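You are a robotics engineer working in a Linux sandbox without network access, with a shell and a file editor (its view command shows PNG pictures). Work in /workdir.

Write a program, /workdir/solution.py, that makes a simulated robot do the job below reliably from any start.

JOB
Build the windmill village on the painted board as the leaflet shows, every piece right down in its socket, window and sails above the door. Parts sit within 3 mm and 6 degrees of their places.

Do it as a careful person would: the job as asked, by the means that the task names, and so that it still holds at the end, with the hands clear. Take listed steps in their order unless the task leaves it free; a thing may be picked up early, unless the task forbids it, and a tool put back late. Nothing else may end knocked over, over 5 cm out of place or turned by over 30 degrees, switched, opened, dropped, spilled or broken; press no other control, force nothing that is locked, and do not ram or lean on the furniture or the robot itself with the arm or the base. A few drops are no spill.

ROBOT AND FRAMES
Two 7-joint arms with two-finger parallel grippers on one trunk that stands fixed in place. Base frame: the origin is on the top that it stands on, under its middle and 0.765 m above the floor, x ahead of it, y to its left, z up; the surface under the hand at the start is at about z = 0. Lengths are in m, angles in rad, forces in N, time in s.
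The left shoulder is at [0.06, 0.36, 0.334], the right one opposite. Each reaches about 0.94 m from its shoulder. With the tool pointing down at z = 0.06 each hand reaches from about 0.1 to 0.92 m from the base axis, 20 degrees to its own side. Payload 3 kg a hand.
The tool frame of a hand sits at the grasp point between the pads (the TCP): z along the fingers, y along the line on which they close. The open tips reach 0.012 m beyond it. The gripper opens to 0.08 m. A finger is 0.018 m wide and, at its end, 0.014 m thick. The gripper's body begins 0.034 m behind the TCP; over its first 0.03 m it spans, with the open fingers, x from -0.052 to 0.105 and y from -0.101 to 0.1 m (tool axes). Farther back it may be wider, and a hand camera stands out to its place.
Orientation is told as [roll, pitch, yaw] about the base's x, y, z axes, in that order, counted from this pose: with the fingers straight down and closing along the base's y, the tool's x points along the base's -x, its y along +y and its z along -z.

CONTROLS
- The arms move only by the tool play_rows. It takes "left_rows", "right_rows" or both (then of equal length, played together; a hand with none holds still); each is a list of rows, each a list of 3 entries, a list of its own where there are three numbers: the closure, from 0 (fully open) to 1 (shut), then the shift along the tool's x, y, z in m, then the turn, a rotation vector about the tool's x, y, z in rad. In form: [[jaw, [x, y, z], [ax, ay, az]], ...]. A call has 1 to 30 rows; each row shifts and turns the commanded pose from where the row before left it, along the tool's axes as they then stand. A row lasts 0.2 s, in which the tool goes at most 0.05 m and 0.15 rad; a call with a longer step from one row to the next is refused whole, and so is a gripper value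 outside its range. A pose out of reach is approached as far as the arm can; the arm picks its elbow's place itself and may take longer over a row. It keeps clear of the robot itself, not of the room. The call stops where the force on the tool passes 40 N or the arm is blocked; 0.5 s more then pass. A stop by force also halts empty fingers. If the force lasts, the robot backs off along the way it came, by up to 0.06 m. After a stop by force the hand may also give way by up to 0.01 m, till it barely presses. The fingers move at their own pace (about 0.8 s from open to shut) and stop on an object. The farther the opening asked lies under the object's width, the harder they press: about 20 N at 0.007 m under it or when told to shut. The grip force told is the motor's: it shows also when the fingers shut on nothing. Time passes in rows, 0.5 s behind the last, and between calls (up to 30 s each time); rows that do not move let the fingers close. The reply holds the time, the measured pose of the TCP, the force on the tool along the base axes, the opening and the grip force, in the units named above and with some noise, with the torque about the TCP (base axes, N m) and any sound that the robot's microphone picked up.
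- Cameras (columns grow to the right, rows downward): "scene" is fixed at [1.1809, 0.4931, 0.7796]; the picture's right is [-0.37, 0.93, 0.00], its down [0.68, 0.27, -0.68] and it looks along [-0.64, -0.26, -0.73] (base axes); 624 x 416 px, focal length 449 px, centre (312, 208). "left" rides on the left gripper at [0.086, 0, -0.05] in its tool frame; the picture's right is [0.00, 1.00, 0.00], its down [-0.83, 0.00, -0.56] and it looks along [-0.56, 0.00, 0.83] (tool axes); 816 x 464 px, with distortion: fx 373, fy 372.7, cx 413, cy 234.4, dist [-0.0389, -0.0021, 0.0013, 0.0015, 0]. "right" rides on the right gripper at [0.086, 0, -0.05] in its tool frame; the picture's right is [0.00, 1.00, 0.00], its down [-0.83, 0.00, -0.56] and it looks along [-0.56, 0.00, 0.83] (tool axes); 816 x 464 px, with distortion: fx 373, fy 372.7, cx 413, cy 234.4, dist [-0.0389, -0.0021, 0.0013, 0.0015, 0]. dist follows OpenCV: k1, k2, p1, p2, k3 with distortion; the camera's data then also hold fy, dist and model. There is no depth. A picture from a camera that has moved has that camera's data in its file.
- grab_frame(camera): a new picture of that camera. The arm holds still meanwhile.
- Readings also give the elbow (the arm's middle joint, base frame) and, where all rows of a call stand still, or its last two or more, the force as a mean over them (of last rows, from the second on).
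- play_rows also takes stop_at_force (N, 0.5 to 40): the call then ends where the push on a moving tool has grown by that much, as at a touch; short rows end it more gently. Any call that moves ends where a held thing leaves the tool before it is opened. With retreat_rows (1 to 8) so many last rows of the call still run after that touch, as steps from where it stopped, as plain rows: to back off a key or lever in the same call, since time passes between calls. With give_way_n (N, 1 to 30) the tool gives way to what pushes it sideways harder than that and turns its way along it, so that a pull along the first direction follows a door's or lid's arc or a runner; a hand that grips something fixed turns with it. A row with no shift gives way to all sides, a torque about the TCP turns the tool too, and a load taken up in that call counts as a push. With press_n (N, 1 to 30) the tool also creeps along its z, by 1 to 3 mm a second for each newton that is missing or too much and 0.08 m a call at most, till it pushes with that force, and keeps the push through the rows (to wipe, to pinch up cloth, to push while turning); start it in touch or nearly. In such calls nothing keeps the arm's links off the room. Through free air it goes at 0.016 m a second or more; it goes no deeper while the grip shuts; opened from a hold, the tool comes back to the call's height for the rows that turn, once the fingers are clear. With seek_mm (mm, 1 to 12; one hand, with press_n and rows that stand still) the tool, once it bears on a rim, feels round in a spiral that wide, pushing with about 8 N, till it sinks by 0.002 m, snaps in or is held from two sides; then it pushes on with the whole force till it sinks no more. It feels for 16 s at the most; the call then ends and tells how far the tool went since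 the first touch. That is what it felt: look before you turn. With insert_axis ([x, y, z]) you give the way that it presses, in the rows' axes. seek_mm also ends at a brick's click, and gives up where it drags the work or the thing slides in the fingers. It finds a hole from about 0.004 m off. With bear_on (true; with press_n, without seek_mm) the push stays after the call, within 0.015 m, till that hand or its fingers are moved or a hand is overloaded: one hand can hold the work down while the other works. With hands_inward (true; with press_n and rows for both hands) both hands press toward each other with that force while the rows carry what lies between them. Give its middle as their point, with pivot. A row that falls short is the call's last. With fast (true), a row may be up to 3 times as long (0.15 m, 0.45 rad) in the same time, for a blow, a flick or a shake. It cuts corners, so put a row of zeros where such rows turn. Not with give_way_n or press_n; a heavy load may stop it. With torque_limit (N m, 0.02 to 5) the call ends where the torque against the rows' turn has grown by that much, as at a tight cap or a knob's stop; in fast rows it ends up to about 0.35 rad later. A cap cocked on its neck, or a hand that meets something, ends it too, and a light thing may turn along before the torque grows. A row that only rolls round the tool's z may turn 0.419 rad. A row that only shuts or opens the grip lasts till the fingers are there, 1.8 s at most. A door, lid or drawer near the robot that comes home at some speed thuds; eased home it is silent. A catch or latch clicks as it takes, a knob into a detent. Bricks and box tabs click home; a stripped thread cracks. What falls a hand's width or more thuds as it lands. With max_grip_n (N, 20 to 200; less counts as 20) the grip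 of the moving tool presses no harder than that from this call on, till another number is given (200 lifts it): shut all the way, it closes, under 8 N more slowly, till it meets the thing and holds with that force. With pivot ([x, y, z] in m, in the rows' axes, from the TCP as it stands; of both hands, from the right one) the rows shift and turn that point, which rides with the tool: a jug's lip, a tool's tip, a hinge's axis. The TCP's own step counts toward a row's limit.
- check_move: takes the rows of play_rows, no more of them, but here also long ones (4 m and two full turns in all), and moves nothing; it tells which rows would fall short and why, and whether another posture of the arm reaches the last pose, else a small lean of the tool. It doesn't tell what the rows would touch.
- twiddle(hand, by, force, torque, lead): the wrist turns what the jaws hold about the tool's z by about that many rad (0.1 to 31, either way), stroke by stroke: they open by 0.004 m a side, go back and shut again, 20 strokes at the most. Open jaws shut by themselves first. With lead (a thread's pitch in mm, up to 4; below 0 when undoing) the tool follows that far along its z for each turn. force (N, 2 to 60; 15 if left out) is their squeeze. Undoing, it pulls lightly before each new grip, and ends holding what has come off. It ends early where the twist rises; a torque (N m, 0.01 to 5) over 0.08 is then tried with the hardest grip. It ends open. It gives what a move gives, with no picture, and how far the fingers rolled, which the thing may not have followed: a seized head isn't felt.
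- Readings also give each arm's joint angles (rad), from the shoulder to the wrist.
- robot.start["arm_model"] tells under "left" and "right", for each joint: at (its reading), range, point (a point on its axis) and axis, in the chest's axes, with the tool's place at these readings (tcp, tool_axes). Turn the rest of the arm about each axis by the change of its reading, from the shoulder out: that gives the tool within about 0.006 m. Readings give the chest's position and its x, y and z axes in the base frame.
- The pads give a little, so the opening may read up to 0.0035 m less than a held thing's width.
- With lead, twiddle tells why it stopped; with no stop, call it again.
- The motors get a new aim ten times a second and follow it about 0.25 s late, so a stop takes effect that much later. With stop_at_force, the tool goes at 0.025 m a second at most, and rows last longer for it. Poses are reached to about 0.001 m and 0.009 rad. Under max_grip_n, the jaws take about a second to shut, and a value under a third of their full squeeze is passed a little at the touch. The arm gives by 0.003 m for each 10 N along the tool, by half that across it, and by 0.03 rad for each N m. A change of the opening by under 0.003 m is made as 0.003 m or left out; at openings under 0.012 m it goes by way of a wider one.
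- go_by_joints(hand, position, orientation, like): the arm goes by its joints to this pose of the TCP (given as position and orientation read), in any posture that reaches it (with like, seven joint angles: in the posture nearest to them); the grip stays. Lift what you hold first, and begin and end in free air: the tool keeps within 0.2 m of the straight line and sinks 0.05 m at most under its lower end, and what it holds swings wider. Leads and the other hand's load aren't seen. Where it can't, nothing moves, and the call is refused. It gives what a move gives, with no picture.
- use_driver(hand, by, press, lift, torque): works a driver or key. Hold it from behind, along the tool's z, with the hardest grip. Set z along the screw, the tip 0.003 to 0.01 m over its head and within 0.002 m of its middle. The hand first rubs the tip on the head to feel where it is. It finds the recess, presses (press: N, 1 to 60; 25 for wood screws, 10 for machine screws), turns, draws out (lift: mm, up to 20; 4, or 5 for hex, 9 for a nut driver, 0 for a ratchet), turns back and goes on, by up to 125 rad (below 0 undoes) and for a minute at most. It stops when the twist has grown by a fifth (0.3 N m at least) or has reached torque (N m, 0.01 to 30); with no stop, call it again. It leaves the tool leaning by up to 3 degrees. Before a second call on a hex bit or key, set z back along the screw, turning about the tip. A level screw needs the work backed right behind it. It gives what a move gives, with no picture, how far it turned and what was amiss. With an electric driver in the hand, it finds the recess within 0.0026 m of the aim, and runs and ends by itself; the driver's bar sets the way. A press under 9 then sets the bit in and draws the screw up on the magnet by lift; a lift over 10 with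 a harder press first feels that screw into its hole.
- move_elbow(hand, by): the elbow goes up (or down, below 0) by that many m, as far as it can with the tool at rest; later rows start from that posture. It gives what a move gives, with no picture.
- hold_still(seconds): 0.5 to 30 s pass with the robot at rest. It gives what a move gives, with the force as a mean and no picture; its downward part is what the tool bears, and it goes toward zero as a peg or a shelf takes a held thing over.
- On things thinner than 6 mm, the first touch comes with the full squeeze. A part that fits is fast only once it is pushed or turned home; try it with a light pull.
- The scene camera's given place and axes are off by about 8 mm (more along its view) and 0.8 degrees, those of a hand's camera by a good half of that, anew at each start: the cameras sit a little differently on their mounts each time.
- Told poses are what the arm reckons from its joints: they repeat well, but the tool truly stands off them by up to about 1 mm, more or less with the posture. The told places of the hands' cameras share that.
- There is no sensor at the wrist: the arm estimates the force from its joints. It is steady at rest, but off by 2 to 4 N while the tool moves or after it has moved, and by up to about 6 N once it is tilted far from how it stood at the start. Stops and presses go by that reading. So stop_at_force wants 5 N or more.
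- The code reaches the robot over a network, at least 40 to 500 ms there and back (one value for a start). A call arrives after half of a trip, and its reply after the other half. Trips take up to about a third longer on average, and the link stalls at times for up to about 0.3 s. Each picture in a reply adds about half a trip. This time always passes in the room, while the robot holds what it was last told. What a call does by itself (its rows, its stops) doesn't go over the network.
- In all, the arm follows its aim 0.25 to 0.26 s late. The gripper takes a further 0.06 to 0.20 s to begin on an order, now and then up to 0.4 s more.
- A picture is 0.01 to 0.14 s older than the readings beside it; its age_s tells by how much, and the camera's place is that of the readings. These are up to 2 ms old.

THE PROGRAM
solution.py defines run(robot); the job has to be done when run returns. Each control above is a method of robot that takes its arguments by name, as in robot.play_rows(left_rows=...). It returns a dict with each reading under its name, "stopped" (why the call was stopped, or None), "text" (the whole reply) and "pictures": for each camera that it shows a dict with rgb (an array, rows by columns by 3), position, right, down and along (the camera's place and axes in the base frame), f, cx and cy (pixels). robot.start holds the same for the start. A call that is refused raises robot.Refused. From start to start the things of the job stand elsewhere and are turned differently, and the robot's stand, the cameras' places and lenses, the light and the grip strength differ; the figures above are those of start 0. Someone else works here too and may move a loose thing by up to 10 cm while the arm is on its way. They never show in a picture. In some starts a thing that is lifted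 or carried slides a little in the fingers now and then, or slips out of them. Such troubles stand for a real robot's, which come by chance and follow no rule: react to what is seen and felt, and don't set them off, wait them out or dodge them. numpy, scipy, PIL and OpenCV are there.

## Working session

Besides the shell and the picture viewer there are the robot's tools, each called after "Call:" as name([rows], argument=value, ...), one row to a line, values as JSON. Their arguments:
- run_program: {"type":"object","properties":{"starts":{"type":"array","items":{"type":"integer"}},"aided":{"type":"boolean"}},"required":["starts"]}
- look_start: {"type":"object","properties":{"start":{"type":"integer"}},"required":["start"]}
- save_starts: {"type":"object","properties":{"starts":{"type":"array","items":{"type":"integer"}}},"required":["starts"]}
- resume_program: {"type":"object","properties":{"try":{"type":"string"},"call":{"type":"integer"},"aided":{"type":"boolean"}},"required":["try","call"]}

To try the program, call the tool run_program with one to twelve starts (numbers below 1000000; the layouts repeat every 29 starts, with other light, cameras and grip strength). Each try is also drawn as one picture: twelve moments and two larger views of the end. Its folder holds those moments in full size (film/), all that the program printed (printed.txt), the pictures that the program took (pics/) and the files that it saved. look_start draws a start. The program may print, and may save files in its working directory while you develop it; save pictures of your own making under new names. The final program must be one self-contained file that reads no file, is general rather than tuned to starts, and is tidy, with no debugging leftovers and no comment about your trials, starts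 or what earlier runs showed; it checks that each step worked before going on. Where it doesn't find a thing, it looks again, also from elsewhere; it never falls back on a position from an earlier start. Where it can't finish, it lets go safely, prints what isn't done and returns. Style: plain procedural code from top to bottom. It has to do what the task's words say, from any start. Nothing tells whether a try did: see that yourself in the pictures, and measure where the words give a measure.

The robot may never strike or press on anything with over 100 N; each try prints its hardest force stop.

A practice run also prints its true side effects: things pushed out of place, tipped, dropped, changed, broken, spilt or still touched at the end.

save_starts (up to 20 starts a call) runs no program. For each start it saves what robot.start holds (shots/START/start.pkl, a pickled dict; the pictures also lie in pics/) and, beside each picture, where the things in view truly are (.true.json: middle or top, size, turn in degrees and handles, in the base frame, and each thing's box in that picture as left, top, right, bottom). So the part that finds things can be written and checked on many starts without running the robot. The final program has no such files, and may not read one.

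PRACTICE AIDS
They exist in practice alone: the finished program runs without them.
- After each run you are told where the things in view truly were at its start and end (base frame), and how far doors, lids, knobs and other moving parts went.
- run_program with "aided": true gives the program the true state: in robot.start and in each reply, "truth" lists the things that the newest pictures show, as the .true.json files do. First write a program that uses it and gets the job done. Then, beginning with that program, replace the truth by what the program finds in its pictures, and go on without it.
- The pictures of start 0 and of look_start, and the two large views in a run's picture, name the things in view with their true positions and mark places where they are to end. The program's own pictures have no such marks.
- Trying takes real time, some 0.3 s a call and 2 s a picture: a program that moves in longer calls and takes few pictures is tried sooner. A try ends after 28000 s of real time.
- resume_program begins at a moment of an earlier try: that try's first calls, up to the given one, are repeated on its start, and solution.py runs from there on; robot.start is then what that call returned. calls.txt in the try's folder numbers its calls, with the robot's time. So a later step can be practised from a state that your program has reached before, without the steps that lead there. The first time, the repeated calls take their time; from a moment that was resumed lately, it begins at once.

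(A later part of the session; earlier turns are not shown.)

```bash
cd /workdir && cat dev/hooks.py && cat build.sh && cat dev/t10.py && cat dev/dbg.py
```

```text
# ======== DEV HOOKS (not in final)
import time as _time, pickle as _pickle, os as _os, traceback as _tb
np.set_printoptions(precision=1,suppress=True,linewidth=200)
_t0=_time.time(); _S={'n':0,'ov':0,'job':None}
class _Done(BaseException): pass
class _Skip(BaseException): pass
def _log(*a):
    with open('log.txt','a') as f: print('%4d c%d'%(_time.time()-_t0,_S['n']),*a,file=f)
def _six(T): return ' '.join('%.1f'%v for v in np.r_[T[:3,3]*1000,turn_of(T)/DEG])
def _tilt(T): return round(np.arccos(np.clip(T[2,2],-1,1))/DEG)
class _Robot:
    def __init__(s,r): s._r=r; s.start=r.start; s.Refused=r.Refused
    def __getattr__(s,n):
        f=getattr(s._r,n)
        def g(**k):
            try: out=f(**k)
            except s.Refused as e: _log('   REFUSED',n,str(e)[:30],*([joints_of(_S['job'],k['hand']).round(2).tolist(),np.round(k['like'],2).tolist()] if 'like' in k and _S['job'] else [])); raise
            if n=='go_by_joints' and _S['job']:
                q0,q1,q2=joints_of(_S['job'],k['hand']),np.array(k['like']),np.array(out[k['hand']+'_joint angles'])
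                with open('swings.txt','a') as f_: print(_S['n'],int(k['hand']=='right'),*np.r_[q0,q1,q2,out['time_s']-_S['job']['reading']['time_s']].round(3),file=f_)
                if abs(q1-q2).max()>.3: _log('   ASTRAY',q0.round(2).tolist(),q1.round(2).tolist(),q2.round(2).tolist())
            if n!='check_move': _S['n']+=1
            elif 'no clear' in out['text']: _S['noclear']=_S.get('noclear',0)+1
            if out.get('stopped'):
                h=k.get('hand') or ('left' if 'left_rows' in k else 'right')
                j=_S['job'];hd=j and j['held']; _S['hard']=_S.get('hard',0)+(n=='go_by_joints' and 'left the' not in out['stopped'])
                if j and 'changed by as' not in out['stopped']: _pickle.dump({k:v for k,v in j.items() if k not in('robot','kit')},open('stop%d.pkl'%_S['n'],'wb'))
                d=inv(seat_of(j,hd['name']))@tool_pose({'reading':out},h)@hd['pose'] if hd else None
                _log('   touch' if 'changed by as' in out['stopped'] else '   STOP '+n+' '+out['stopped'][:120],d[:3,3]*1000 if hd and norm(d[:3,3])<.04 else np.array(out[h+'_position'])*1000)
            for key in out:
                if 'sound' in key or 'heard' in key: _log('   SOUND',n,out[key])
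            return out
        return g
def _overlay(view,shape,T,text,size=300):
    c,d=project(view,carry(T,shape['middle'])); r=shape['radius']*1.15*view['lens'][0,0]/d;k=size/(2*r)
    A=np.array([[k,0,size/2-k*c[0]],[0,k,size/2-k*c[1]]])
    if view['pose'][2,1]>0: A=np.array([[-1,0,size],[0,-1,size]])@np.vstack([A,[0,0,1]])
    im=cv2.warpAffine(np.ascontiguousarray(view['image'][:,:,::-1]),A,(size,size),flags=cv2.INTER_CUBIC)
    rims,b=outline(view,shape,T,[],250)
    for p in project(view,carry(T,rims[:,0]))[0]@A[:,:2].T+A[:,2]: cv2.circle(im,(int(p[0]*16),int(p[1]*16)),12,(0,255,0),-1,cv2.LINE_AA,4)
    for cc,t in (((0,0,0),3),((255,255,255),1)): cv2.putText(im,text,(3,14),0,.45,cc,t)
    return im
def _wrap(name,after,before=None):
    f=globals()[name]
    def g(*a,**k):
        b=before(*a,**k) if before else None
        r=f(*a,**k)
        try: after(r,b,*a,**k)
        except Exception: _log('hook error',name,_tb.format_exc()[-300:])
        return r
    globals()[name]=g
def _keep(kind,name,shape,T,views,score):
    _os.makedirs('ov',exist_ok=True)
    for i,v in enumerate(views): cv2.imwrite('ov/%04d_%d_%s_%s.jpg'%(_S['n'],i,kind,name.replace(' ','')),_overlay(v,shape,T,'c%d %s %.2f'%(_S['n'],kind,score)))
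    small=[dict(v,image=cv2.imencode('.jpg',v['image'],[1,97])[1],fingers=[t for _,t in v['fingers']]) for v in views]
    _pickle.dump((name,T,small,dict(_S['job']['poses']),_S['job']['board']),open('ov/%04d_%s_%s.pkl'%(_S['n'],kind,name.replace(' ','')),'wb'))
def _a(r,b,shape,views,prior,*a): _S['prev']=_S.get('fit'); _S['fit']=(r[0],r[1],views,prior)
_wrap('best_fit',_a)
def _a(r,b,job,hand,name):
    T,s,views,_=_S['fit']; _keep('look',name,job['kit'][name],T,views,s); e=seat_error(job,name)
    _log(' look',hand[0],name,r,'%.2f'%s,len(views),'mid',carry(T,job['kit'][name]['middle'])*1000,'tilt',_tilt(T),'UNMARKED'*(name in job['unmarked']),'err %.1f %.1f %.1f'%(e[0]/MM,e[1]/MM,e[2]/DEG) if e[0]<.02 else '')
_wrap('look_closely',_a)
def _a(r,b,job,view,*a):
    h=job['held']; _keep('held',h['name'],job['kit'][h['name']],view['tool']@h['pose'],[view],_S['prev'][1])
    d=h['pose']@inv(b)
    if not r or norm(d[:3,3])>_OPT.get('quiet',1)*.001 or norm(turn_of(d))>_OPT.get('quiet',1)*1.2*DEG:
        _log('   held',r,'%.2f %.2f'%(_S['prev'][1],_S['fit'][1]) if _S['fit'][2][0] is view else 'skin','d',_six(d),'w %.1f'%(job['reading'][h['hand']+'_width']*1000))
_wrap('see_held',_a,lambda job,view,*a:job['held']['pose'].copy())
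def _a(r,b,job,view):
    d=inv(b)@job['board']
    if not r or norm(d[:3,3])>.0015: _log('   board',r,_six(d))
_wrap('follow_board',_a,lambda job,view:job['board'])
def _a(r,b,job,hand,name):
    if not r:
        _pickle.dump({k:v for k,v in job.items() if k not in('robot','kit')},open('noplan%d.pkl'%_S['n'],'wb')); return _log('  NO PLAN',hand,name)
    sh=job['kit'][name];G=sh['grasps'][r['grasp']];T=seat_of(job,r['socket'])@r['spin'] if r['socket'] else r['pose']
    _log('  plan',hand[0],r['socket'] or 'rest %s t%d'%(T[:2,3]*1000,_tilt(T)),'w',round(sh['widths'][r['grasp']]*1000),'at',G[:3,3]*1000,'tilts',180-_tilt(job['poses'][name]@G),180-_tilt(T@G))
_wrap('plan_move',_a)
def _a(r,b,job,hand,name):
    if len(job['failed'])>b or _S.get('noclear'): _log('  approach',bool(r),'refused',len(job['failed'])-b,'no-clear',_S.pop('noclear',0))
_wrap('approach',_a,lambda job,*a:len(job['failed']))
_wrap('pick',lambda r,b,job,hand,*a: r or _log('  PICK FAILED fit %.2f'%_S['fit'][1],'grip',_S.get('grip')),lambda *a:_S.pop('grip',0))
def _a(r,b,job,hand,target,*a,**k):
    if not r and not job['reading']['stopped']: _log('   SHORT',_six(inv(target)@tool_pose(job,hand)),job['reading']['text'][-160:].replace(chr(10),' ') if 'short' in job['reading']['text'] else '')
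_wrap('glide',_a)
def _a(r,b,job,hand,opening,**k):
    if opening==0: _S['grip']=r
_wrap('set_jaws',_a)
_wrap('insert',lambda r,b,*a: r or _log('  INSERT FAILED'))
_wrap('lay_down',lambda r,b,*a: r or _log('  LAY FAILED'))
_wrap('travel',lambda r,b,*a: r or _log('  TRAVEL FAILED'))
_wrap('find_board',lambda r,b,*a: _log('  FIND BOARD',r))
def _b(job,way):
    h=job['held']; d=inv(seat_of(job,h['name']))@tool_pose(job,h['hand'])@h['pose']
    if norm(d[:3,3])<.03: _log('   release at',_six(d))
    if _OPT.get('press') and norm(d[:3,3])<.03:
        job['reading']=job['robot'].play_rows(**{h['hand']+'_rows':[[1,[0,0,0],[0,0,0]]]*10},press_n=18,insert_axis=(-way@job['aim'][h['hand']][:3,:3]).tolist())
        _log('   pressed',job['reading']['text'][-200:].replace(chr(10),' ') if 'click' in job['reading']['text'] else '');see_held(job,snap(job,h['hand']))
        _log('   after press',_six(inv(seat_of(job,h['name']))@tool_pose(job,h['hand'])@h['pose']))
_wrap('let_go',lambda *a:0,_b)
_wrap('calibrate',lambda r,b,job,hand: _log('calibrate',hand,r,r and _six(job['mount'][hand]),'board',_six(job['board'])))
def _a(r,b,job,scans,names):
    _log('recognise',len(scans),'scans; missing',[n for n in names if n not in job['poses']])
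    if len(names)>3 or any(n not in job['poses'] for n in names): _pickle.dump(({k:v for k,v in job.items() if k not in('robot','kit')},[(v,c.astype(np.float32)) for v,c in scans]),open('scan%d.pkl'%_S['n'],'wb'))
_wrap('recognise',_a)
def _b(job,name):
    _pickle.dump({k:v for k,v in job.items() if k not in('robot','kit')},open('job%d.pkl'%_S['n'],'wb')); _log('==',name); _S['t']=_time.time()
    if name==_OPT.get('until'): raise _Done()
_wrap('set_piece',lambda *a:0,_b)
_sp=set_piece; _S['skipped']=[]
def set_piece(job,name):
    job['seated'][:]=[n for n in job['seated'] if n not in _S['skipped']]
    if name in _S['skipped']: return False
    if name not in _OPT.get('only',[name]): _S['skipped'].append(name); return True
    try: r=(job['kit'][name]['on'] not in _S['skipped']) and _sp(job,name)
    except _Skip: r=False
    if not r:
        _log('GAVE UP',name)
        if name in job['seated']: return False
        _S['skipped'].append(name)
    return True
def _b(*a):
    if _time.time()-_S.get('t',_t0)>_OPT.get('limit',900)+400*(not a[0]['seated']) and not a[0]['held']: _log('TIME LIMIT'); raise _Skip()
_wrap('snap',lambda *a:0,_b)
_begin=begin
def begin(robot):
    if 'job' in _OPT:
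        job=_pickle.load(open(_OPT['job'],'rb')); job.update(robot=robot,kit=build_kit()); job.setdefault('lost',{}); job.setdefault('moves',0); job.setdefault('bumps',[]); _S['n']=int(_OPT['job'].split('job')[-1][:-4])
    else: job=_begin(robot)
    _S['job']=job
    return job
_run=run
def run(robot):
    try: _run(_Robot(robot))
    except _Done: pass
    except Exception: _log(_tb.format_exc()); raise
    _log('end')
def _a(r,b,prior,T):
    if abs(prior['spread'][2]-.0025)<1e-9 and abs(prior['spread'][0]-.0003)<1e-9 and _S.get('fit') and _S['fit'][0] is T: _log('   roof %.1f score %.2f'%(r[2]*1000,_S['fit'][1]))
_wrap('departure',_a)
def _a(r,b,views,planes,*a,**k):
    if _OPT.get('sweeps'):
        _S['sw']=_S.get('sw',0)+1; _pickle.dump(([dict(v,fingers=[t for _,t in v['fingers']]) for v in views],r.astype(np.float32)),open('sweep%d.pkl'%_S['sw'],'wb'))
_wrap('sweep',_a)
def _b(*a):
    if _time.time()-_t0>_OPT.get('total',3600): _log('TOTAL LIMIT'); raise _Done()
    if _S.get('hard',0)>_OPT.get('hard',2): _log('TOO MANY STOPS'); raise _Done()
_wrap('snap',lambda *a:0,_b); _wrap('travel',lambda *a:0,_b)
#!/bin/bash
# ./build.sh            -> final;   ./build.sh "dict(until='x',job='path',limit=900)" -> with dev hooks
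cd /workdir; cat src/*.py > solution.py
if [ -n "$1" ]; then echo "_OPT=$1" >> solution.py; cat dev/hooks.py >> solution.py; fi
python3 -c "import solution" && rm -rf __pycache__
import sys; sys.path.insert(0,'/workdir/dev')
from dbg import *
name='donkey';hand='left'
job=loadjob('020_start51/job1032.pkl'); sh=job['kit'][name];T=job['poses'][name];print(T)
room=surroundings(job,name)
ch=clears_piece(sh,way_out(job,name)@T[:3,:3],np.arange(len(sh['grasps'])));tools=T@sh['grasps'][ch];w=sh['widths'][ch]
nar=openings(tools,w,LEAST_PLAY)
a=lowest_over(room['fine'],0,tools,both_fingers(FINGER_FINE,nar))*1000
h=lowest_over(room['fine'],2,tools,HAND_FINE)*1000
g=gap_to_robot(job,hand,carry(tools,HAND_COARSE)).min(1)*1000
gf=gap_to_robot(job,hand,carry(tools,both_fingers(FINGER_COARSE,nar))).min(1)*1000
aw=awkwardness(hand,tools)
for k in np.flatnonzero((a>-1)&(h>3)&(g>0)):
    G=sh['grasps'][ch[k]]
    print('w%d'%(w[k]*1000),G[:3,3]*1000,'tilt',180-tilt(tools[k]),'fing %.0f hand %.0f gap %.0f fgap %.0f awk %.1f'%(a[k],h[k],g[k],gf[k],aw[k]),best_posture(job,hand,tools[k:k+1],[0],surroundings(job),gap=.012) is not None if g[k]>12 else '')
import glob,pickle,time,sys,os
for f in sorted(glob.glob('/workdir/src/*.py')): exec(compile(open(f).read(),f,'exec'))
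np.set_printoptions(precision=2, suppress=True, linewidth=170)
from off import sheet, grid
def overlay(view,items,centre=None,size=370,radius=None,text=''):
    shape,T=items[0]
    c,d=project(view,carry(T,shape['middle']) if centre is None else centre)
    r=(radius or shape['radius'])*1.1*view['lens'][0,0]/d;k=size/(2*r)
    A=np.array([[k,0,size/2-k*c[0]],[0,k,size/2-k*c[1]]])
    if view['pose'][2,1]>0: A=np.array([[-1,0,size],[0,-1,size]])@np.vstack([A,[0,0,1]])
    im=cv2.warpAffine(np.ascontiguousarray(view['image'][:,:,::-1]),A,(size,size),flags=cv2.INTER_CUBIC)
    for (shape,T),col in zip(items,[(0,255,0),(255,0,255),(255,255,0),(0,255,255)]*5):
        rims,b=outline(view,shape,T,[],500)
        for p,bb in zip(project(view,carry(T,rims[:,0]))[0]@A[:,:2].T+A[:,2],b):
            cv2.circle(im,(int(p[0]*16),int(p[1]*16)),14,col,-1,cv2.LINE_AA,4)
    for cc,t in (((0,0,0),3),((255,255,255),1)): cv2.putText(im,text,(3,14),0,.45,cc,t)
    return im
import json
def loadpic(path,mount=np.eye(4)):
    p=json.load(open(path[:-4]+'.json')); p['rgb']=cv2.imread(path)[:,:,::-1]
    return view_of(p,mount)
def truth_of(start):
    out={}
    for f in glob.glob(f'/workdir/shots/{start}/pics/*.true.json'):
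        for t in json.load(open(f))['things']: out[t['name']]=t
    return out
def topmap(cloud,px=.0012,zmax=.09,lo=None,hi=None):
    lo=cloud[:,:2].min(0) if lo is None else np.array(lo); hi=cloud[:,:2].max(0) if hi is None else np.array(hi)
    w,h=((hi-lo)/px).astype(int)+2
    a=np.zeros((h,w,3),np.uint8);b=a.copy()
    c=cloud[((cloud[:,:2]>lo)&(cloud[:,:2]<hi)).all(1)];c=c[np.argsort(c[:,2])]
    cm=cv2.applyColorMap(np.arange(256,dtype=np.uint8)[None],cv2.COLORMAP_TURBO)[0]
    u=((c[:,0]-lo[0])/px).astype(int);v=((hi[1]-c[:,1])/px).astype(int)
    for du,dv in ((1,1),(0,1),(1,0),(0,0)):
        if c.shape[1]>3: a[v+dv,u+du]=np.clip(c[:,5:2:-1],0,255)
        b[v+dv,u+du]=cm[np.clip((c[:,2]+.005)/zmax*255,0,255).astype(int)]
    return a,b
TRUE={"tower foot":"mill tower foot","tower top":"mill tower top","olive tree":"little olive tree","donkey":"clay donkey"}
def vs_truth(shape,T,t):
    return np.r_[(carry(T,shape['middle'])-t['centre'])*1000,np.arccos(np.clip(T[2,2],-1,1))/DEG-t['tilt'],(np.arctan2(T[1,0],T[0,0])/DEG-t['yaw']+180)%360-180].round(1)
def loadov(path):
    name,T,small,poses,board=pickle.load(open(path,'rb'))
    views=[dict(v,image=cv2.imdecode(v['image'],1),fingers=[(FINGER,t) for t in v['fingers']]) for v in small]
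    return name,T,views,poses,board
def loadjob(path):
    job=pickle.load(open('/workdir/runs/'+path,'rb')); job['kit']=build_kit(); job.setdefault('lost',{}); job.setdefault('bumps',[]); job['robot']=type('R',(),{'check_move':lambda s,**k:{'text':''}})(); return job
def roommap(room,c,r=.09,zmax=.05,px=740):
    h=room['fine'];g=np.mgrid[-r:r:px*1j,-r:r:px*1j];P=np.dstack([c[0]+g[1],c[1]-g[0],0*g[0]])
    return cv2.applyColorMap(np.clip(-above(h,0,P)/zmax*255,0,255).astype(np.uint8),cv2.COLORMAP_TURBO)
def why(job,hand,name):
    shape,T=job['kit'][name],job['poses'][name]; room=surroundings(job,name)
    chosen=clears_piece(shape,way_out(job,name)@T[:3,:3],np.arange(len(shape['grasps'])))
    tools=T@shape['grasps'][chosen];w=shape['widths'][chosen]
    for ww in np.unique(w):
        k=w==ww
        f=lowest_over(room['fine'],1,tools[k],both_fingers(FINGER_FINE,np.minimum(OPEN,w[k]+PLAY)))*1000
        f0=lowest_over(room['fine'],0,tools[k],both_fingers(FINGER_FINE,w[k]))*1000
        h=lowest_over(room['fine'],2,tools[k],HAND_FINE)*1000
        print('w',ww,'clear',k.sum(),'finger best',f.max().round(1),(f>1.5).sum(),'closed',(f0>1).sum(),'hand',(h>5).sum(),'crowd',np.isfinite(crowding(job,hand,room,tools[k],w[k])).sum(),'stance',np.isfinite(stance_costs(job,hand,room,tools[k],w[k])).sum())
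    print('spots',np.round(free_spots(job,hand,room,shape['radius']+.005),2)[:,:2].tolist() if free_spots(job,hand,room,shape['radius']+.005) else None)
def upgrade(job):
    job.setdefault('lost',{})
    if 'hanging' not in job:
        points=job['tall'];job["tall"], crown = points[points[:, 2] <= 0.29], points[points[:, 2] > 0.29]
        stems = np.r_[np.median(crown[:, :2], axis=0), 0.15] - crown
        job["tall"] = np.vstack([job["tall"], crown + 0.45 * stems])
        job["hanging"] = np.vstack([crown] + [crown + share * stems - 0.06 * Z for share in (0, 0.2, 0.35)])
    return job
def tilt(T): return round(np.arccos(np.clip(T[2,2],-1,1))/DEG)
def show(job,name,r):
    if not r: return print(name,'NO PLAN')
    sh=job['kit'][name];G=sh['grasps'][r['grasp']];T=seat_of(job,r['socket'])@r['spin'] if r['socket'] else r['pose']
    print(name,'->',r['socket'] or 'rest %s t%d'%(T[:2,3]*1000,tilt(T)),'w',round(sh['widths'][r['grasp']]*1000),'at',G[:3,3]*1000,'tilts',180-tilt(job['poses'][name]@G),180-tilt(T@G))
    return T
```

```bash
cd /workdir && cat src/e_room.py src/f_move.py src/c_pieces.py
```

```text
# ---------------------------------------------------------------- keeping clear of things

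def crust(hulls, spacing):
    """Points on the faces and edges of convex hulls."""
    solids = [solid(hull) for hull in hulls]
    edges = [np.linspace(a, b, int(norm(b - a) / spacing) + 2) for s in solids for a, b, _, _ in s["edges"]]
    points = np.vstack([s["corners"] for s in solids] + edges + [skin_points(s, spacing)[:, :3] for s in solids])
    return points[thin_out(points, spacing)]


HAND_HULLS = [np.vstack([box((-19, 19), (-98, 98), (-34,)), box((-21, 21), (-103, 103), (-45, -110))]),
              box((-52, -28), (-17, 17), (-46, -86)), lathe([(34, -88), (45, -112), (45, -150)], 12),
              slab([(86, -47), (107, -66), (90, -87), (68, -68)], (-18, 18)),
              slab([(20, -86), (20, -100), (80, -80), (76, -68)], (-7, 7)), box((-28, 28), (-96, 96), (-112, -150))]
FINGER_HULLS = [box((-9, 9), (0, 14.5), (12, -9)),
                np.vstack([box((-9, 9), (2, 15), (-9,)), box((-10.5, 10.5), (6, 27), (-24, -34))])]
HAND_FINE, HAND_COARSE = crust(HAND_HULLS, 8 * MM), crust(HAND_HULLS, 15 * MM)
FINGER_FINE, FINGER_COARSE = crust(FINGER_HULLS, 4 * MM), crust(FINGER_HULLS, 12 * MM)
FINGER = joined([solid(hull) for hull in FINGER_HULLS])
HEADROOM = 0.79  # a lamp hangs over the table
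POST_BALLS = np.array([(0, 0, 0.03, 0.06), (-0.02, 0, 0.1, 0.09)] + [(0, 0, z, 0.045) for z in np.arange(0.2, 0.9, 0.06)])


def both_fingers(points, opening):
    """One finger's points as both fingers', for one opening or for an array of them."""
    moved = points + np.multiply.outer(opening / 2, Y)[..., None, :]
    return np.concatenate([moved, moved * (1, -1, 1)], -2)


def relief(points, cell, spreads, floor=0.0, hanging=np.zeros((0, 3))):
    """A height map of points, with the top and underside of hanging ones, in layers widened by so many cells."""
    both = np.vstack([points, hanging])[:, :2]
    corner = both.min(0) - (max(spreads) + 2) * cell
    heights = np.full((*(((both.max(0) - corner) / cell).astype(int) + max(spreads) + 3), 3), (floor, -9, -9), np.float32)
    for k, some in enumerate((points, hanging, hanging * (1, 1, -1))):
        np.maximum.at(heights[..., k], tuple(((some[:, :2] - corner) / cell).astype(int).T), some[:, 2].astype(np.float32))
    discs = [(np.hypot(*np.mgrid[-n:n + 1, -n:n + 1]) < n + 0.5).astype(np.uint8) for n in spreads]
    return {"corner": corner, "cell": cell, "layers": [cv2.dilate(heights, disc) for disc in discs]}


def above(heights, layer, points):
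    """How high points lie over a layer of a height map, or how far under what hangs there."""
    grid = heights["layers"][layer]
    i, j = (np.clip(((points[..., k] - heights["corner"][k]) / heights["cell"]).astype(int), 0, grid.shape[k] - 1)
            for k in (0, 1))
    z, there = points[..., 2], grid.reshape(-1, 3).take(i * grid.shape[1] + j, axis=0)
    return np.minimum(z - there[..., 0], np.maximum(z - there[..., 1], -there[..., 2] - z))


def surroundings(job, without=None):
    """Height maps of all that is known to be on the table, but for one piece."""
    points = [job["clutter"], job["tall"], carry(job["board"], BOARD_POINTS)]
    points += [carry(T, job["kit"][name]["points"]) for name, T in {**job["lost"], **job["poses"]}.items() if name != without]
    points = np.vstack(points)
    return {"fine": relief(points, 2 * MM, (0, 1, 3, 6), hanging=job["hanging"]),
            "coarse": relief(points, 10 * MM, (2, 5, 8), hanging=job["hanging"])}


def joints_of(job, hand):
    return np.array(job["reading"][hand + "_joint angles"])


def gap_to_balls(points, middles, radii):
    """For stacks of points and of balls, the distance from each point to the nearest ball."""
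    squares = ((points ** 2).sum(-1)[..., None] + (middles ** 2).sum(-1)[..., None, :]
               - 2 * points @ np.swapaxes(middles, -1, -2))
    return (np.sqrt(np.maximum(squares, 0)) - radii).min(-1)


def gap_to_robot(job, hand, points):
    """The distance from points to the pedestals of both arms, to the post and to the other arm."""
    other = HANDS[hand == "left"]
    frames = link_frames(other, joints_of(job, other))
    on_hand = [(0, -0.07, -0.07), (0, 0.07, -0.07), (0, 0, -0.04), (0.07, 0, -0.07)]
    middles = np.vstack([arm_balls(frames), carry(frames[6], on_hand), POST_BALLS[:, :3]])
    gap = gap_to_balls(points, middles, np.r_[ARM_BALLS[:, 4], [0.07] * 4, POST_BALLS[:, 3]] + 0.02)
    for shoulder in SHOULDER.values():
        pedestal = np.interp(points[..., 2], (0.02, 0.07, 0.2, 0.33, 0.4), (0.078, 0.092, 0.072, 0.072, -0.1))
        gap = np.minimum(gap, norm(points[..., :2] - shoulder[:2], axis=-1) - pedestal)
    return gap


def arm_gap(job, hand, joints, room, carried):
    """For a stack of postures, the least gap between the arm and the room, or the robot and itself."""
    frames = link_frames(hand, joints)
    balls, radii = arm_balls(frames), ARM_BALLS[:, 4]
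    points = carry(frames[:, 6], carried)
    gaps = [above(room["coarse"], k, balls[:, 4:]) - np.sqrt(np.maximum(0, radii[4:] ** 2 - aside ** 2))
            for k, aside in enumerate((0, 0.015, 0.045))]
    gaps += [gap_to_robot(job, hand, balls[:, 5:]) - radii[5:], gap_to_robot(job, hand, points),
             gap_to_balls(points, balls[:, :12], radii[:12]),
             gap_to_balls(balls[:, 11:], balls[:, :4], radii[:4]) - radii[11:],
             HEADROOM + 0.02 - balls[..., 2] - radii, HEADROOM + 0.02 - points[..., 2]]
    gaps += [norm(balls - bumped, axis=2).max(1, keepdims=True) - 0.06 for bumped in job["bumps"]]
    return np.hstack(gaps).min(1)


def hand_points(opening, shape=None, held=None):
    """Points that cover a hand, its fingers and a piece that it holds, in the tool's frame."""
    points = [HAND_COARSE, both_fingers(FINGER_COARSE, np.float64(opening))]
    if shape:
        points.append(carry(held, shape["points"][thin_out(shape["points"], 10 * MM)]))
    return np.vstack(points)


def carried_points(job, hand):
    held = job["held"]
    load = (job["kit"][held["name"]], held["pose"]) if held and held["hand"] == hand else ()
    return hand_points(job["reading"][hand + "_width"], *load)


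def in_free_air(tools, room, carried):
    return above(room["fine"], 3, carry(tools, carried)).min(-1) > 0.012


def best_posture(job, hand, tools, costs, room, near=None, carried=HAND_COARSE, gap=0.025):
    """The cheapest clear posture for any of the tool poses: (index of the pose, joints), or None."""
    index, joints = postures(hand, tools)
    cost = np.asarray(costs)[index] + strain(joints)
    cost += 0.2 * norm(joints - joints_of(job, hand), axis=1) if near is None else 3 * norm(joints - near, axis=1)
    order = np.argsort(cost)[:3000]
    for first in range(0, len(order), 60):
        batch = order[first:first + 60]
        clear = batch[arm_gap(job, hand, joints[batch], room, carried) > gap]
        if len(clear):
            return index[clear[0]], joints[clear[0]]
    return None


def leg_is_clear(job, hand, start, end, room, carried):
    """Whether a straight line of joints keeps its distance, or at least comes no nearer than it begins."""
    joints = np.linspace(start, end, int(norm(end - start) / 0.03) + 3)
    for every in (8, 1):
        if not in_free_air(tool_at(hand, joints[1:-1:every]), room, carried).all():
            return False
        gaps = arm_gap(job, hand, joints[::2 * every], room, carried)
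        if gaps.min() < min(0.012, gaps[0] - 0.002):
            return False
    return True


def route(job, hand, goal, room, detour):
    """Postures that lead to the goal through free air, each in a straight line of joints from the last."""
    start, carried = joints_of(job, hand), carried_points(job, hand)
    if not detour and leg_is_clear(job, hand, start, goal, room, carried):
        return [goal]
    stops = []
    for joints, rise in itertools.product((start, goal), (0.05, 0.12, 0.22)):
        T = tool_at(hand, joints)
        outward = unit((T[:3, 3] - SHOULDER[hand]) * (1, 1, 0))
        raised = np.array([shift(rise * (Z + k * outward)) @ T for k in (0, -0.5, 0.5)])
        found = best_posture(job, hand, raised, (0, 0.2, 0.2), room, joints, carried)
        if found:
            stops.append(found[1])
    for round_ in range(5):
        shares = job["chance"].random((24, 1))
        random = start + shares * (goal - start) + job["chance"].normal(0, 0.15 + 0.12 * round_, (24, 7))
        random += job["chance"].random((24, 1)) * ((0, -0.2, 0, 2.0, 0, 1.3, 0) - random) * (0, 1, 0.5, 1, 0, 1, 0)
        random = np.clip(random, JOINT_LOW + 0.1, JOINT_HIGH - 0.1)
        tools = tool_at(hand, random)
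        good = in_free_air(tools, room, carried) & (arm_gap(job, hand, random, room, carried) > 0.03)
        stops += list(random[good & (tools[:, 2, 3] < 0.65) & (tools[:, 0, 3] > 0)])
        nodes = np.array([start, goal] + stops)
        lengths = norm(nodes[:, None] - nodes, axis=2) + 0.2
        queue = [(lengths[0, k] + lengths[k, 1], [0, k]) for k in range(2, len(nodes))]
        reached = {0}
        while queue:
            queue.sort(reverse=True)
            estimate, path = queue.pop()
            last = path[-1]
            if last in reached or not leg_is_clear(job, hand, nodes[path[-2]], nodes[last], room, carried):
                continue
            if last == 1:
                return list(nodes[path[1:]])
            reached.add(last)
            queue += [(estimate - lengths[last, 1] + lengths[last, k] + lengths[k, 1], path + [k])
                      for k in range(len(nodes)) if k not in reached]
    return None


# ---------------------------------------------------------------- moving the arms and taking pictures

def tool_pose(job, hand):
    axes = Rotation.from_euler("xyz", job["reading"][hand + "_orientation"]).as_matrix() @ FINGERS_DOWN
    return pose(axes, job["reading"][hand + "_position"])


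def rows_between(start, end, opening, step):
    twist, way = turn_of(inv(start) @ end), end[:3, 3] - start[:3, 3]
    count = max(1, int(np.ceil(max(norm(way) / step, norm(twist) / 0.1))))
    return [[float(1 - opening / OPEN), ((start @ turn(twist * k / count))[:3, :3].T @ way / count).tolist(),
             (twist / count).tolist()] for k in range(count)]


def glide(job, hand, target, step=0.02, **options):
    """Moves the tool in a straight line; False if it was stopped or fell short."""
    rows = rows_between(job["aim"][hand], target, job["opening"][hand], step)
    for first in range(0, len(rows), 30):
        job["reading"] = job["robot"].play_rows(**{hand + "_rows": rows[first:first + 30]}, **options)
        if job["reading"]["stopped"]:
            break
    got = tool_pose(job, hand)
    arrived = not job["reading"]["stopped"] and norm(got[:3, 3] - target[:3, 3]) < 5 * MM
    way = unit(target[:3, 3] - job["aim"][hand][:3, 3])
    on_line = shift(way * (way @ (got[:3, 3] - target[:3, 3]))) @ target
    astray = norm(on_line[:3, 3] - got[:3, 3]) > 3 * MM or norm(turn_of(inv(got) @ target)) > 0.03
    job["aim"][hand] = target if arrived else got if astray else on_line
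    return arrived


def verdict_on(job, hand, target):
    """What the robot says of a straight move to a pose, without making it."""
    change = inv(job["aim"][hand]) @ target
    row = [1 - job["opening"][hand] / OPEN, change[:3, 3].tolist(), turn_of(change).tolist()]
    return job["robot"].check_move(**{hand + "_rows": [row]})["text"]


def settle(job, hand, target):
    """Brings the tool to a pose, then takes out most of what the joints' friction has left of the way."""
    arrived = glide(job, hand, target, 0.01)
    for _ in range(3):
        miss = target[:3, 3] - tool_pose(job, hand)[:3, 3]
        if not arrived or norm(miss) < 0.45 * MM:
            break
        arrived = glide(job, hand, shift(0.6 * miss) @ job["aim"][hand])
    return arrived


def set_jaws(job, hand, opening, **options):
    job["opening"][hand] = float(np.clip(opening, 0, OPEN))
    rows = rows_between(np.eye(4), np.eye(4), job["opening"][hand], 1) * 2
    job["reading"] = job["robot"].play_rows(**{hand + "_rows": rows}, **options)
    return job["reading"][hand + "_width"]


def holding(job):
    held = job["held"]
    return job["reading"][held["hand"] + "_width"] > max(1.5 * MM, held["width"] - 12 * MM)


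def go_to(job, hand, joints):
    """One move by the joints; False if it was stopped."""
    T = tool_at(hand, joints)
    angles = Rotation.from_matrix(T[:3, :3] @ FINGERS_DOWN).as_euler("xyz")
    job["reading"] = job["robot"].go_by_joints(hand=hand, position=T[:3, 3].tolist(), orientation=angles.tolist(),
                                               like=joints.tolist())
    job["aim"][hand] = tool_pose(job, hand) if job["reading"]["stopped"] else T
    return not job["reading"]["stopped"]


def swing(job, hand, goal, splits=3):
    """Moves by the joints; in parts, where the tool would stray from a straight line or the robot finds no way.

    An arm that meets something goes back, and keeps away from that posture from then on."""
    start = joints_of(job, hand)
    track = tool_at(hand, np.linspace(start, goal, 15))[:, :3, 3]
    bulge = norm(track - np.linspace(track[0], track[-1], 15), axis=1).max()
    sag = min(track[0, 2], track[-1, 2]) - track[:, 2].min()
    if not splits or (bulge < 0.1 and sag < 0.02 and abs(goal - start).max() < 2.2):
        with suppress(job["robot"].Refused):
            if go_to(job, hand, goal):
                return True
            if not job["held"] or holding(job):
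                job["bumps"].append(arm_balls(link_frames(hand, joints_of(job, hand))))
                with suppress(job["robot"].Refused):
                    go_to(job, hand, start)
            return False
    return splits > 0 and swing(job, hand, (start + goal) / 2, splits - 1) and swing(job, hand, goal, splits - 1)


def rise_clear(job, hand, room):
    """Lifts the tool straight up until it and its load are in free air."""
    rises = np.arange(0, 0.3, 0.01)
    tools = np.array([shift(rise * Z) @ job["aim"][hand] for rise in rises])
    first = in_free_air(tools, room, carried_points(job, hand)).argmax()
    if first:
        glide(job, hand, shift(0.01 * Z) @ tools[first])


def travel(job, hand, goal, room):
    rise_clear(job, hand, room)
    for attempt in range(3):
        stops = route(job, hand, goal, room, attempt > 0)
        if stops is None:
            return False
        if all(swing(job, hand, joints) for joints in stops):
            return True
        if job["held"] and not holding(job):
            break
    return False


def park(job, hand):
    """Folds an arm up over its pedestal, turned away from the work where there is room."""
    room = surroundings(job)
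    for away in (1.0, 0.6, 0.3, 0.0, -0.4):
        joints = np.array([-away, -0.85, 0, 2.4, 0, 1.6, 0])
        clear = arm_gap(job, hand, joints[None], room, HAND_COARSE)[0] > 0.03
        roomy = above(room["coarse"], 2, carry(tool_at(hand, joints), HAND_COARSE)).min() > 0.08
        if clear and roomy and travel(job, hand, joints, room):
            return


def take_turn(job, hand):
    """Lets this hand work, with the other one out of its way."""
    if job["working"] != hand:
        job["working"] = hand
        park(job, HANDS[hand == "left"])


def view_of(picture, mount=np.eye(4)):
    lens = np.array([[picture["f"], 0, picture["cx"]], [0, picture.get("fy", picture["f"]), picture["cy"]], [0, 0, 1.0]])
    axes = Rotation.from_matrix(np.array([picture["right"], picture["down"], picture["along"]]).T).as_matrix()
    image = cv2.undistort(np.asarray(picture["rgb"], np.uint8), lens, np.array(picture.get("dist", np.zeros(5)), float))
    return {"image": image, "lens": lens, "pose": pose(axes, picture["position"]) @ mount,
            "gain": np.ones(3, np.float32), "fingers": []}


def snap(job, hand):
    """A picture from a hand's camera, taken with the arm at rest."""
    job["reading"] = job["robot"].hold_still(seconds=0.5)
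    view = view_of(job["robot"].grab_frame(camera=hand)["pictures"][hand], job["mount"].get(hand, np.eye(4)))
    view["tool"] = tool_pose(job, hand)
    view["gain"] = job["gain"].get(hand, view["gain"])
    half = shift(Y * (job["reading"][hand + "_width"] / 2 - 0.5 * MM))
    view["fingers"] = [(FINGER, view["tool"] @ turn(Z * a) @ half) for a in (0, np.pi)]
    return view


def bearing(azimuth, elevation):
    """The way that a camera looks, for a compass angle and an angle below the horizon (degrees)."""
    return turns(2, azimuth * DEG) @ turns(1, elevation * DEG) @ X


def bearings(elevations, every=45):
    return [bearing(a, e) for e in elevations for a in range(0, 360 if e < 90 else 1, every)]


def camera_poses(target, ways, distances, rolls=range(0, 360, 30)):
    poses = []
    for way, distance, roll in itertools.product(ways, distances, rolls):
        right = unit(np.cross(Z, way + 1e-6 * X))
        poses.append(pose(np.c_[right, np.cross(way, right), way], target - distance * way) @ turn(Z * roll * DEG))
    return np.array(poses)


def bring_camera(job, hand, cameras, costs, room):
    """Takes the hand's camera to the cheapest of these poses that the arm can get to."""
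    tools = cameras @ inv(job["camera"][hand] @ job["mount"].get(hand, np.eye(4)))
    points = carry(tools, carried_points(job, hand))
    usable = (above(room["coarse"], 0, points).min(1) > 0.025) & (norm(tools[:, :3, 3] - SHOULDER[hand], axis=1) < 0.93)
    for _ in range(3):
        found = best_posture(job, hand, tools[usable], np.asarray(costs)[usable], room, gap=0.035)
        if found is None:
            return False
        if travel(job, hand, found[1], room):
            return True
        usable[np.flatnonzero(usable)[found[0]]] = False
    return False


ASKEW = 6


def round_pinches(*rings):
    """Pinches (middle, closing direction, width, cost) all round a piece, from (height, width, cost)."""
    return [((0, 0, z), turns(2, a * DEG) @ X, width, cost) for z, width, cost in rings for a in range(0, 180, 15)]


def flat_pinches(*pinches):
    """These pinches, and as a last resort the same with the jaws askew, which turn the piece as they close."""
    askew = [(middle, across, width / np.cos(skew) + 20 * np.tan(skew), cost + ASKEW * skew / 0.26, twist)
             for middle, across, width, cost in pinches for skew in (0.26, 0.52)
             for twist in carry(inv(turned_up(across)), lathe([(skew, 0)], 4))]
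    return list(pinches) + [pinch for pinch in askew if pinch[2] < 70]


def grasps_of(nips, across, width, cost, twist=np.zeros(3)):
    """The ways to pinch with these points on the pads: the tool's poses in the piece, open and shut, widths and costs."""
    leans = [(inv(turned_up(side * across)) @ turn(X * 90 * DEG) @ turn(Y * a * DEG) @ shift(Z * reach * MM), extra)
             for side in (1, -1) for a in np.arange(0, 360, 7.5)
             for reach, extra in ((4, 0.1), (0, 0), (-3, 0.1), (-6, 0.4), (-8.5, 1))]
    stack, extras = (np.array(column) for column in zip(*leans))
    nips = np.atleast_2d(nips) * MM
    at = shift(nips.mean(0))
    on_pads = (carry(inv(at @ stack), nips)[..., 2] < 10.3 * MM).all(1)
    return at @ turn(twist) @ stack[on_pads], at @ stack[on_pads], np.full(on_pads.sum(), width * MM), cost + extras[on_pads]


def closes_cleanly(shape, grasps, widths):
    """Whether the closing fingers stay off all of a piece but what they are to pinch."""
    corner = shape["corners"].min(0) - 3 * MM
    size = ((shape["corners"].max(0) - corner) / MM).astype(int) + 4
    cells = corner + (np.indices(size).reshape(3, -1).T + 0.5) * MM
    taken = np.isfinite(shape["tree"].query(cells, distance_upper_bound=1.3 * MM)[0]).reshape(size)
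    clean = []
    for k in range(0, len(grasps), 500):
        points = carry(grasps[k:k + 500], both_fingers(FINGER_FINE, widths[k:k + 500] + 6 * MM))
        at = np.clip(((points - corner) / MM).astype(int), 0, size - 1)
        clean.append(~taken[at[..., 0], at[..., 1], at[..., 2]].any(1))
    return np.concatenate(clean)


UPS = cKDTree(np.vstack([sphere(3000), np.eye(3), -np.eye(3)]))


def tumbling(solids, hull):
    """For each direction that may point up in a piece, its centre's height and the direction it tips over to."""
    bulk = np.array([ConvexHull(body["corners"]).volume for body in solids])
    centre = bulk @ np.array([body["corners"].mean(0) for body in solids]) / bulk.sum()
    heights = ((centre - hull) @ UPS.data.T).max(0)
    near = UPS.query(UPS.data, 19)[1]
    lower = near[np.arange(UPS.n), (heights[near] + 0.1 * MM * (np.arange(19) > 0)).argmin(1)]
    for _ in range(8):
        lower = lower[lower]
    return heights, lower


def comes_to_rest(shape, up):
    return UPS.data[shape["rest"][UPS.query(up)[1]]]


def settled(shape, T):
    """The pose that a piece falls into when it is let go on level ground."""
    middle = carry(T, shape["middle"])
    fallen = shift(middle) @ turned_up(T[:3, :3] @ comes_to_rest(shape, T[2, :3])) @ shift(-middle) @ T
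    return shift(Z * (carry(T, shape["hull"])[:, 2].min() - carry(fallen, shape["hull"])[:, 2].min())) @ fallen


def piece(solids, mouth, alike, pinches, on=None, depth=8.7, mark=None):
    """A piece with what it stands on, its socket's mouth and depth, and in how many turns it looks alike."""
    shape = shape_of(solids)
    mouth = mouth if np.ndim(mouth) == 2 else shift(np.array(mouth) * MM)
    shape.update(on=on, seat=mouth @ shift(-Z * depth * MM), depth=depth * MM, alike=alike, mark=mark,
                 hull=shape["corners"][ConvexHull(shape["corners"]).vertices])
    shape["ragged"] = any(body["colour"] in (COLOURS["cypress"], COLOURS["olive"]) for body in solids)
    grasps, grips, widths, costs = (np.concatenate(column) for column in zip(*(grasps_of(*pinch) for pinch in pinches)))
    clean = closes_cleanly(shape, grasps, widths)
    shape.update(grasps=grasps[clean], grips=grips[clean], widths=widths[clean], costs=costs[clean])
    shape["heights"], shape["rest"] = tumbling(solids, shape["hull"])
    shape["tippy"] = np.ptp(shape["hull"][shape["hull"][:, 2] < 0.1 * MM, 1]) < 8 * MM
    return shape


TREES = ("tall cypress", "short cypress", "olive tree")


def build_kit():
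    """The pieces in the leaflet's order."""
    return {
        "tower foot": piece(tower_foot(), (-45, 40, 0), 1, round_pinches((47, 55, 0), (14, 58, 2)), mark="blue"),
        "tower top": piece(tower_top(), (0, 0, 60), 1, round_pinches((39, 53, 0), (16, 54, 2)), "tower foot", 8, "blue"),
        "mill roof": piece(mill_roof(), (0, 0, 50), 1, round_pinches((13.5, 57, 0)), "tower top", 8, "wood"),
        "tall cypress": piece(cypress(125), (22, 68, 0), ROUND,
                              round_pinches((35, 26, 1), (52, 26, 0), (72, 25, 0.2), (92, 21, 0.5), (108, 18, 2.5))),
        "short cypress": piece(cypress(85), (-103, 66, 0), ROUND,
                               round_pinches((28, 26, 1), (40, 26, 0), (50, 25, 0.1), (60, 23, 0.5), (70, 20, 2.5))),
        "olive tree": piece(olive_tree(), (95, 50, 0), ROUND, round_pinches((51, 49, 0), (9, 8, 1))),
        "sail cross": piece(sail_cross(), AXLE_MOUTH, 4, [((0, 0, 41), across, 16, 0) for across in (X, Y)]
                            + round_pinches((41, 16, 4), (9, 7, 3)), "mill roof", 23),
        "stone well": piece(stone_well(), (-83, -48, 0), ROUND, round_pinches((28, 34, 0), (8, 32, 2))),
        "well roof": piece(well_roof(), (-83, -48, 0), 2,
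                           flat_pinches(((0, 0, 59), Y, 31, 1.5), ((0, -8, 60), X, 58, 1.5), ((0, 8, 60), X, 58, 1.5))
                           + [((0, 0, 62), X, 58, 0), ((-25, 0, 28), X, 6, 4), ((25, 0, 28), X, 6, 4)]),
        "stone bridge": piece(stone_bridge(), (58, -45, 0), 2,
                              flat_pinches(((0, 0, 25), Y, 24, 0), ((-19, 0, 20), Y, 24, 1.5), ((19, 0, 20), Y, 24, 1.5))
                              + [((0, 0, z), X, 60, 1) for z in (11, 19)]),
        "donkey": piece(clay_donkey(), (-11, -50, 0), 1,
                        flat_pinches(((-2.8, 0, 37), Y, 23, 0), ((-15, 0, 7), Y, 19.4, 1.5), ((5, 0, 7), Y, 19.4, 1.5))
                        + [((0, 0, 6), X, 46, 1)] + [(((-19, 0, 34), (29, 0, z)), X, 49, 2) for z in (42, 46)])}
```

```bash
cd /workdir && cat dev/t9.py && time python3 dev/t10.py | head -50
```

```text
import sys; sys.path.insert(0,'/workdir/dev')
from dbg import *
t=time.time();job=loadjob('021_start34/job412.pkl');print(time.time()-t,{n:len(s['grasps']) for n,s in job['kit'].items()})
for f,name in (('021_start34/job412.pkl','stone bridge'),('021_start34/noplan421.pkl','short cypress'),('020_start51/job1032.pkl','donkey'),('020_start51/noplan1099.pkl','donkey'),('020_start51/job704.pkl','stone bridge')):
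    kit=job['kit'];job=loadjob(f);T=job['poses'][name];print(f,middle_of(job,name)*1000,tilt(T))
    t=time.time();pc=pick_costs(job,'left',name);print(np.isfinite(pc).sum(),np.sort(pc)[:8],time.time()-t)
    ok=np.argsort(pc)[:min(40,np.isfinite(pc).sum())];room=surroundings(job)
    print(''.join('.x'[pick_posture(job,'left',name,g,room) is not None] for g in ok))
    show(job,name,plan_move(job,'left',name));print(time.time()-t)
[[ 0.09  0.4   0.91  0.14]
 [-0.99 -0.01  0.11  0.42]
 [ 0.05 -0.92  0.39  0.01]
 [ 0.    0.    0.    1.  ]]
w49 [ 5.   -1.83 40.38] tilt 29 fing -0 hand 5 gap 15 fgap 29 awk 4.7 True
w49 [ 5.   -3.65 42.76] tilt 29 fing 2 hand 8 gap 17 fgap 30 awk 4.8 True
w49 [ 5.   -2.12 40.12] tilt 22 fing -0 hand 18 gap 6 fgap 30 awk 3.3 
w49 [ 5.   -4.24 42.24] tilt 22 fing 3 hand 21 gap 8 fgap 31 awk 3.4 
w49 [ 5.  -3.  43.2] tilt 37 fing 2 hand 25 gap 4 fgap 30 awk 2.4 
w49 [ 5.   -2.3  43.54] tilt 44 fing -0 hand 18 gap 17 fgap 29 awk 1.4 True
w49 [ 5.   -1.55 43.8 ] tilt 52 fing -1 hand 6 gap 30 fgap 29 awk 0.7 True
w49 [ 5.   -1.83 42.38] tilt 29 fing 0 hand 6 gap 17 fgap 31 awk 4.8 True
w49 [ 5.   -2.12 42.12] tilt 22 fing 2 hand 19 gap 8 fgap 32 awk 3.3 
w49 [ 5.   -4.24 44.24] tilt 22 fing 4 hand 22 gap 10 fgap 32 awk 3.4 
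w49 [ 5.   -4.76 43.65] tilt 15 fing 5 hand 35 gap 1 fgap 30 awk 2.8 
w49 [ 5.  -1.5 42.6] tilt 37 fing 0 hand 24 gap 4 fgap 30 awk 2.4 
real	0m29.916s
user	0m30.187s
sys	0m1.423s
```

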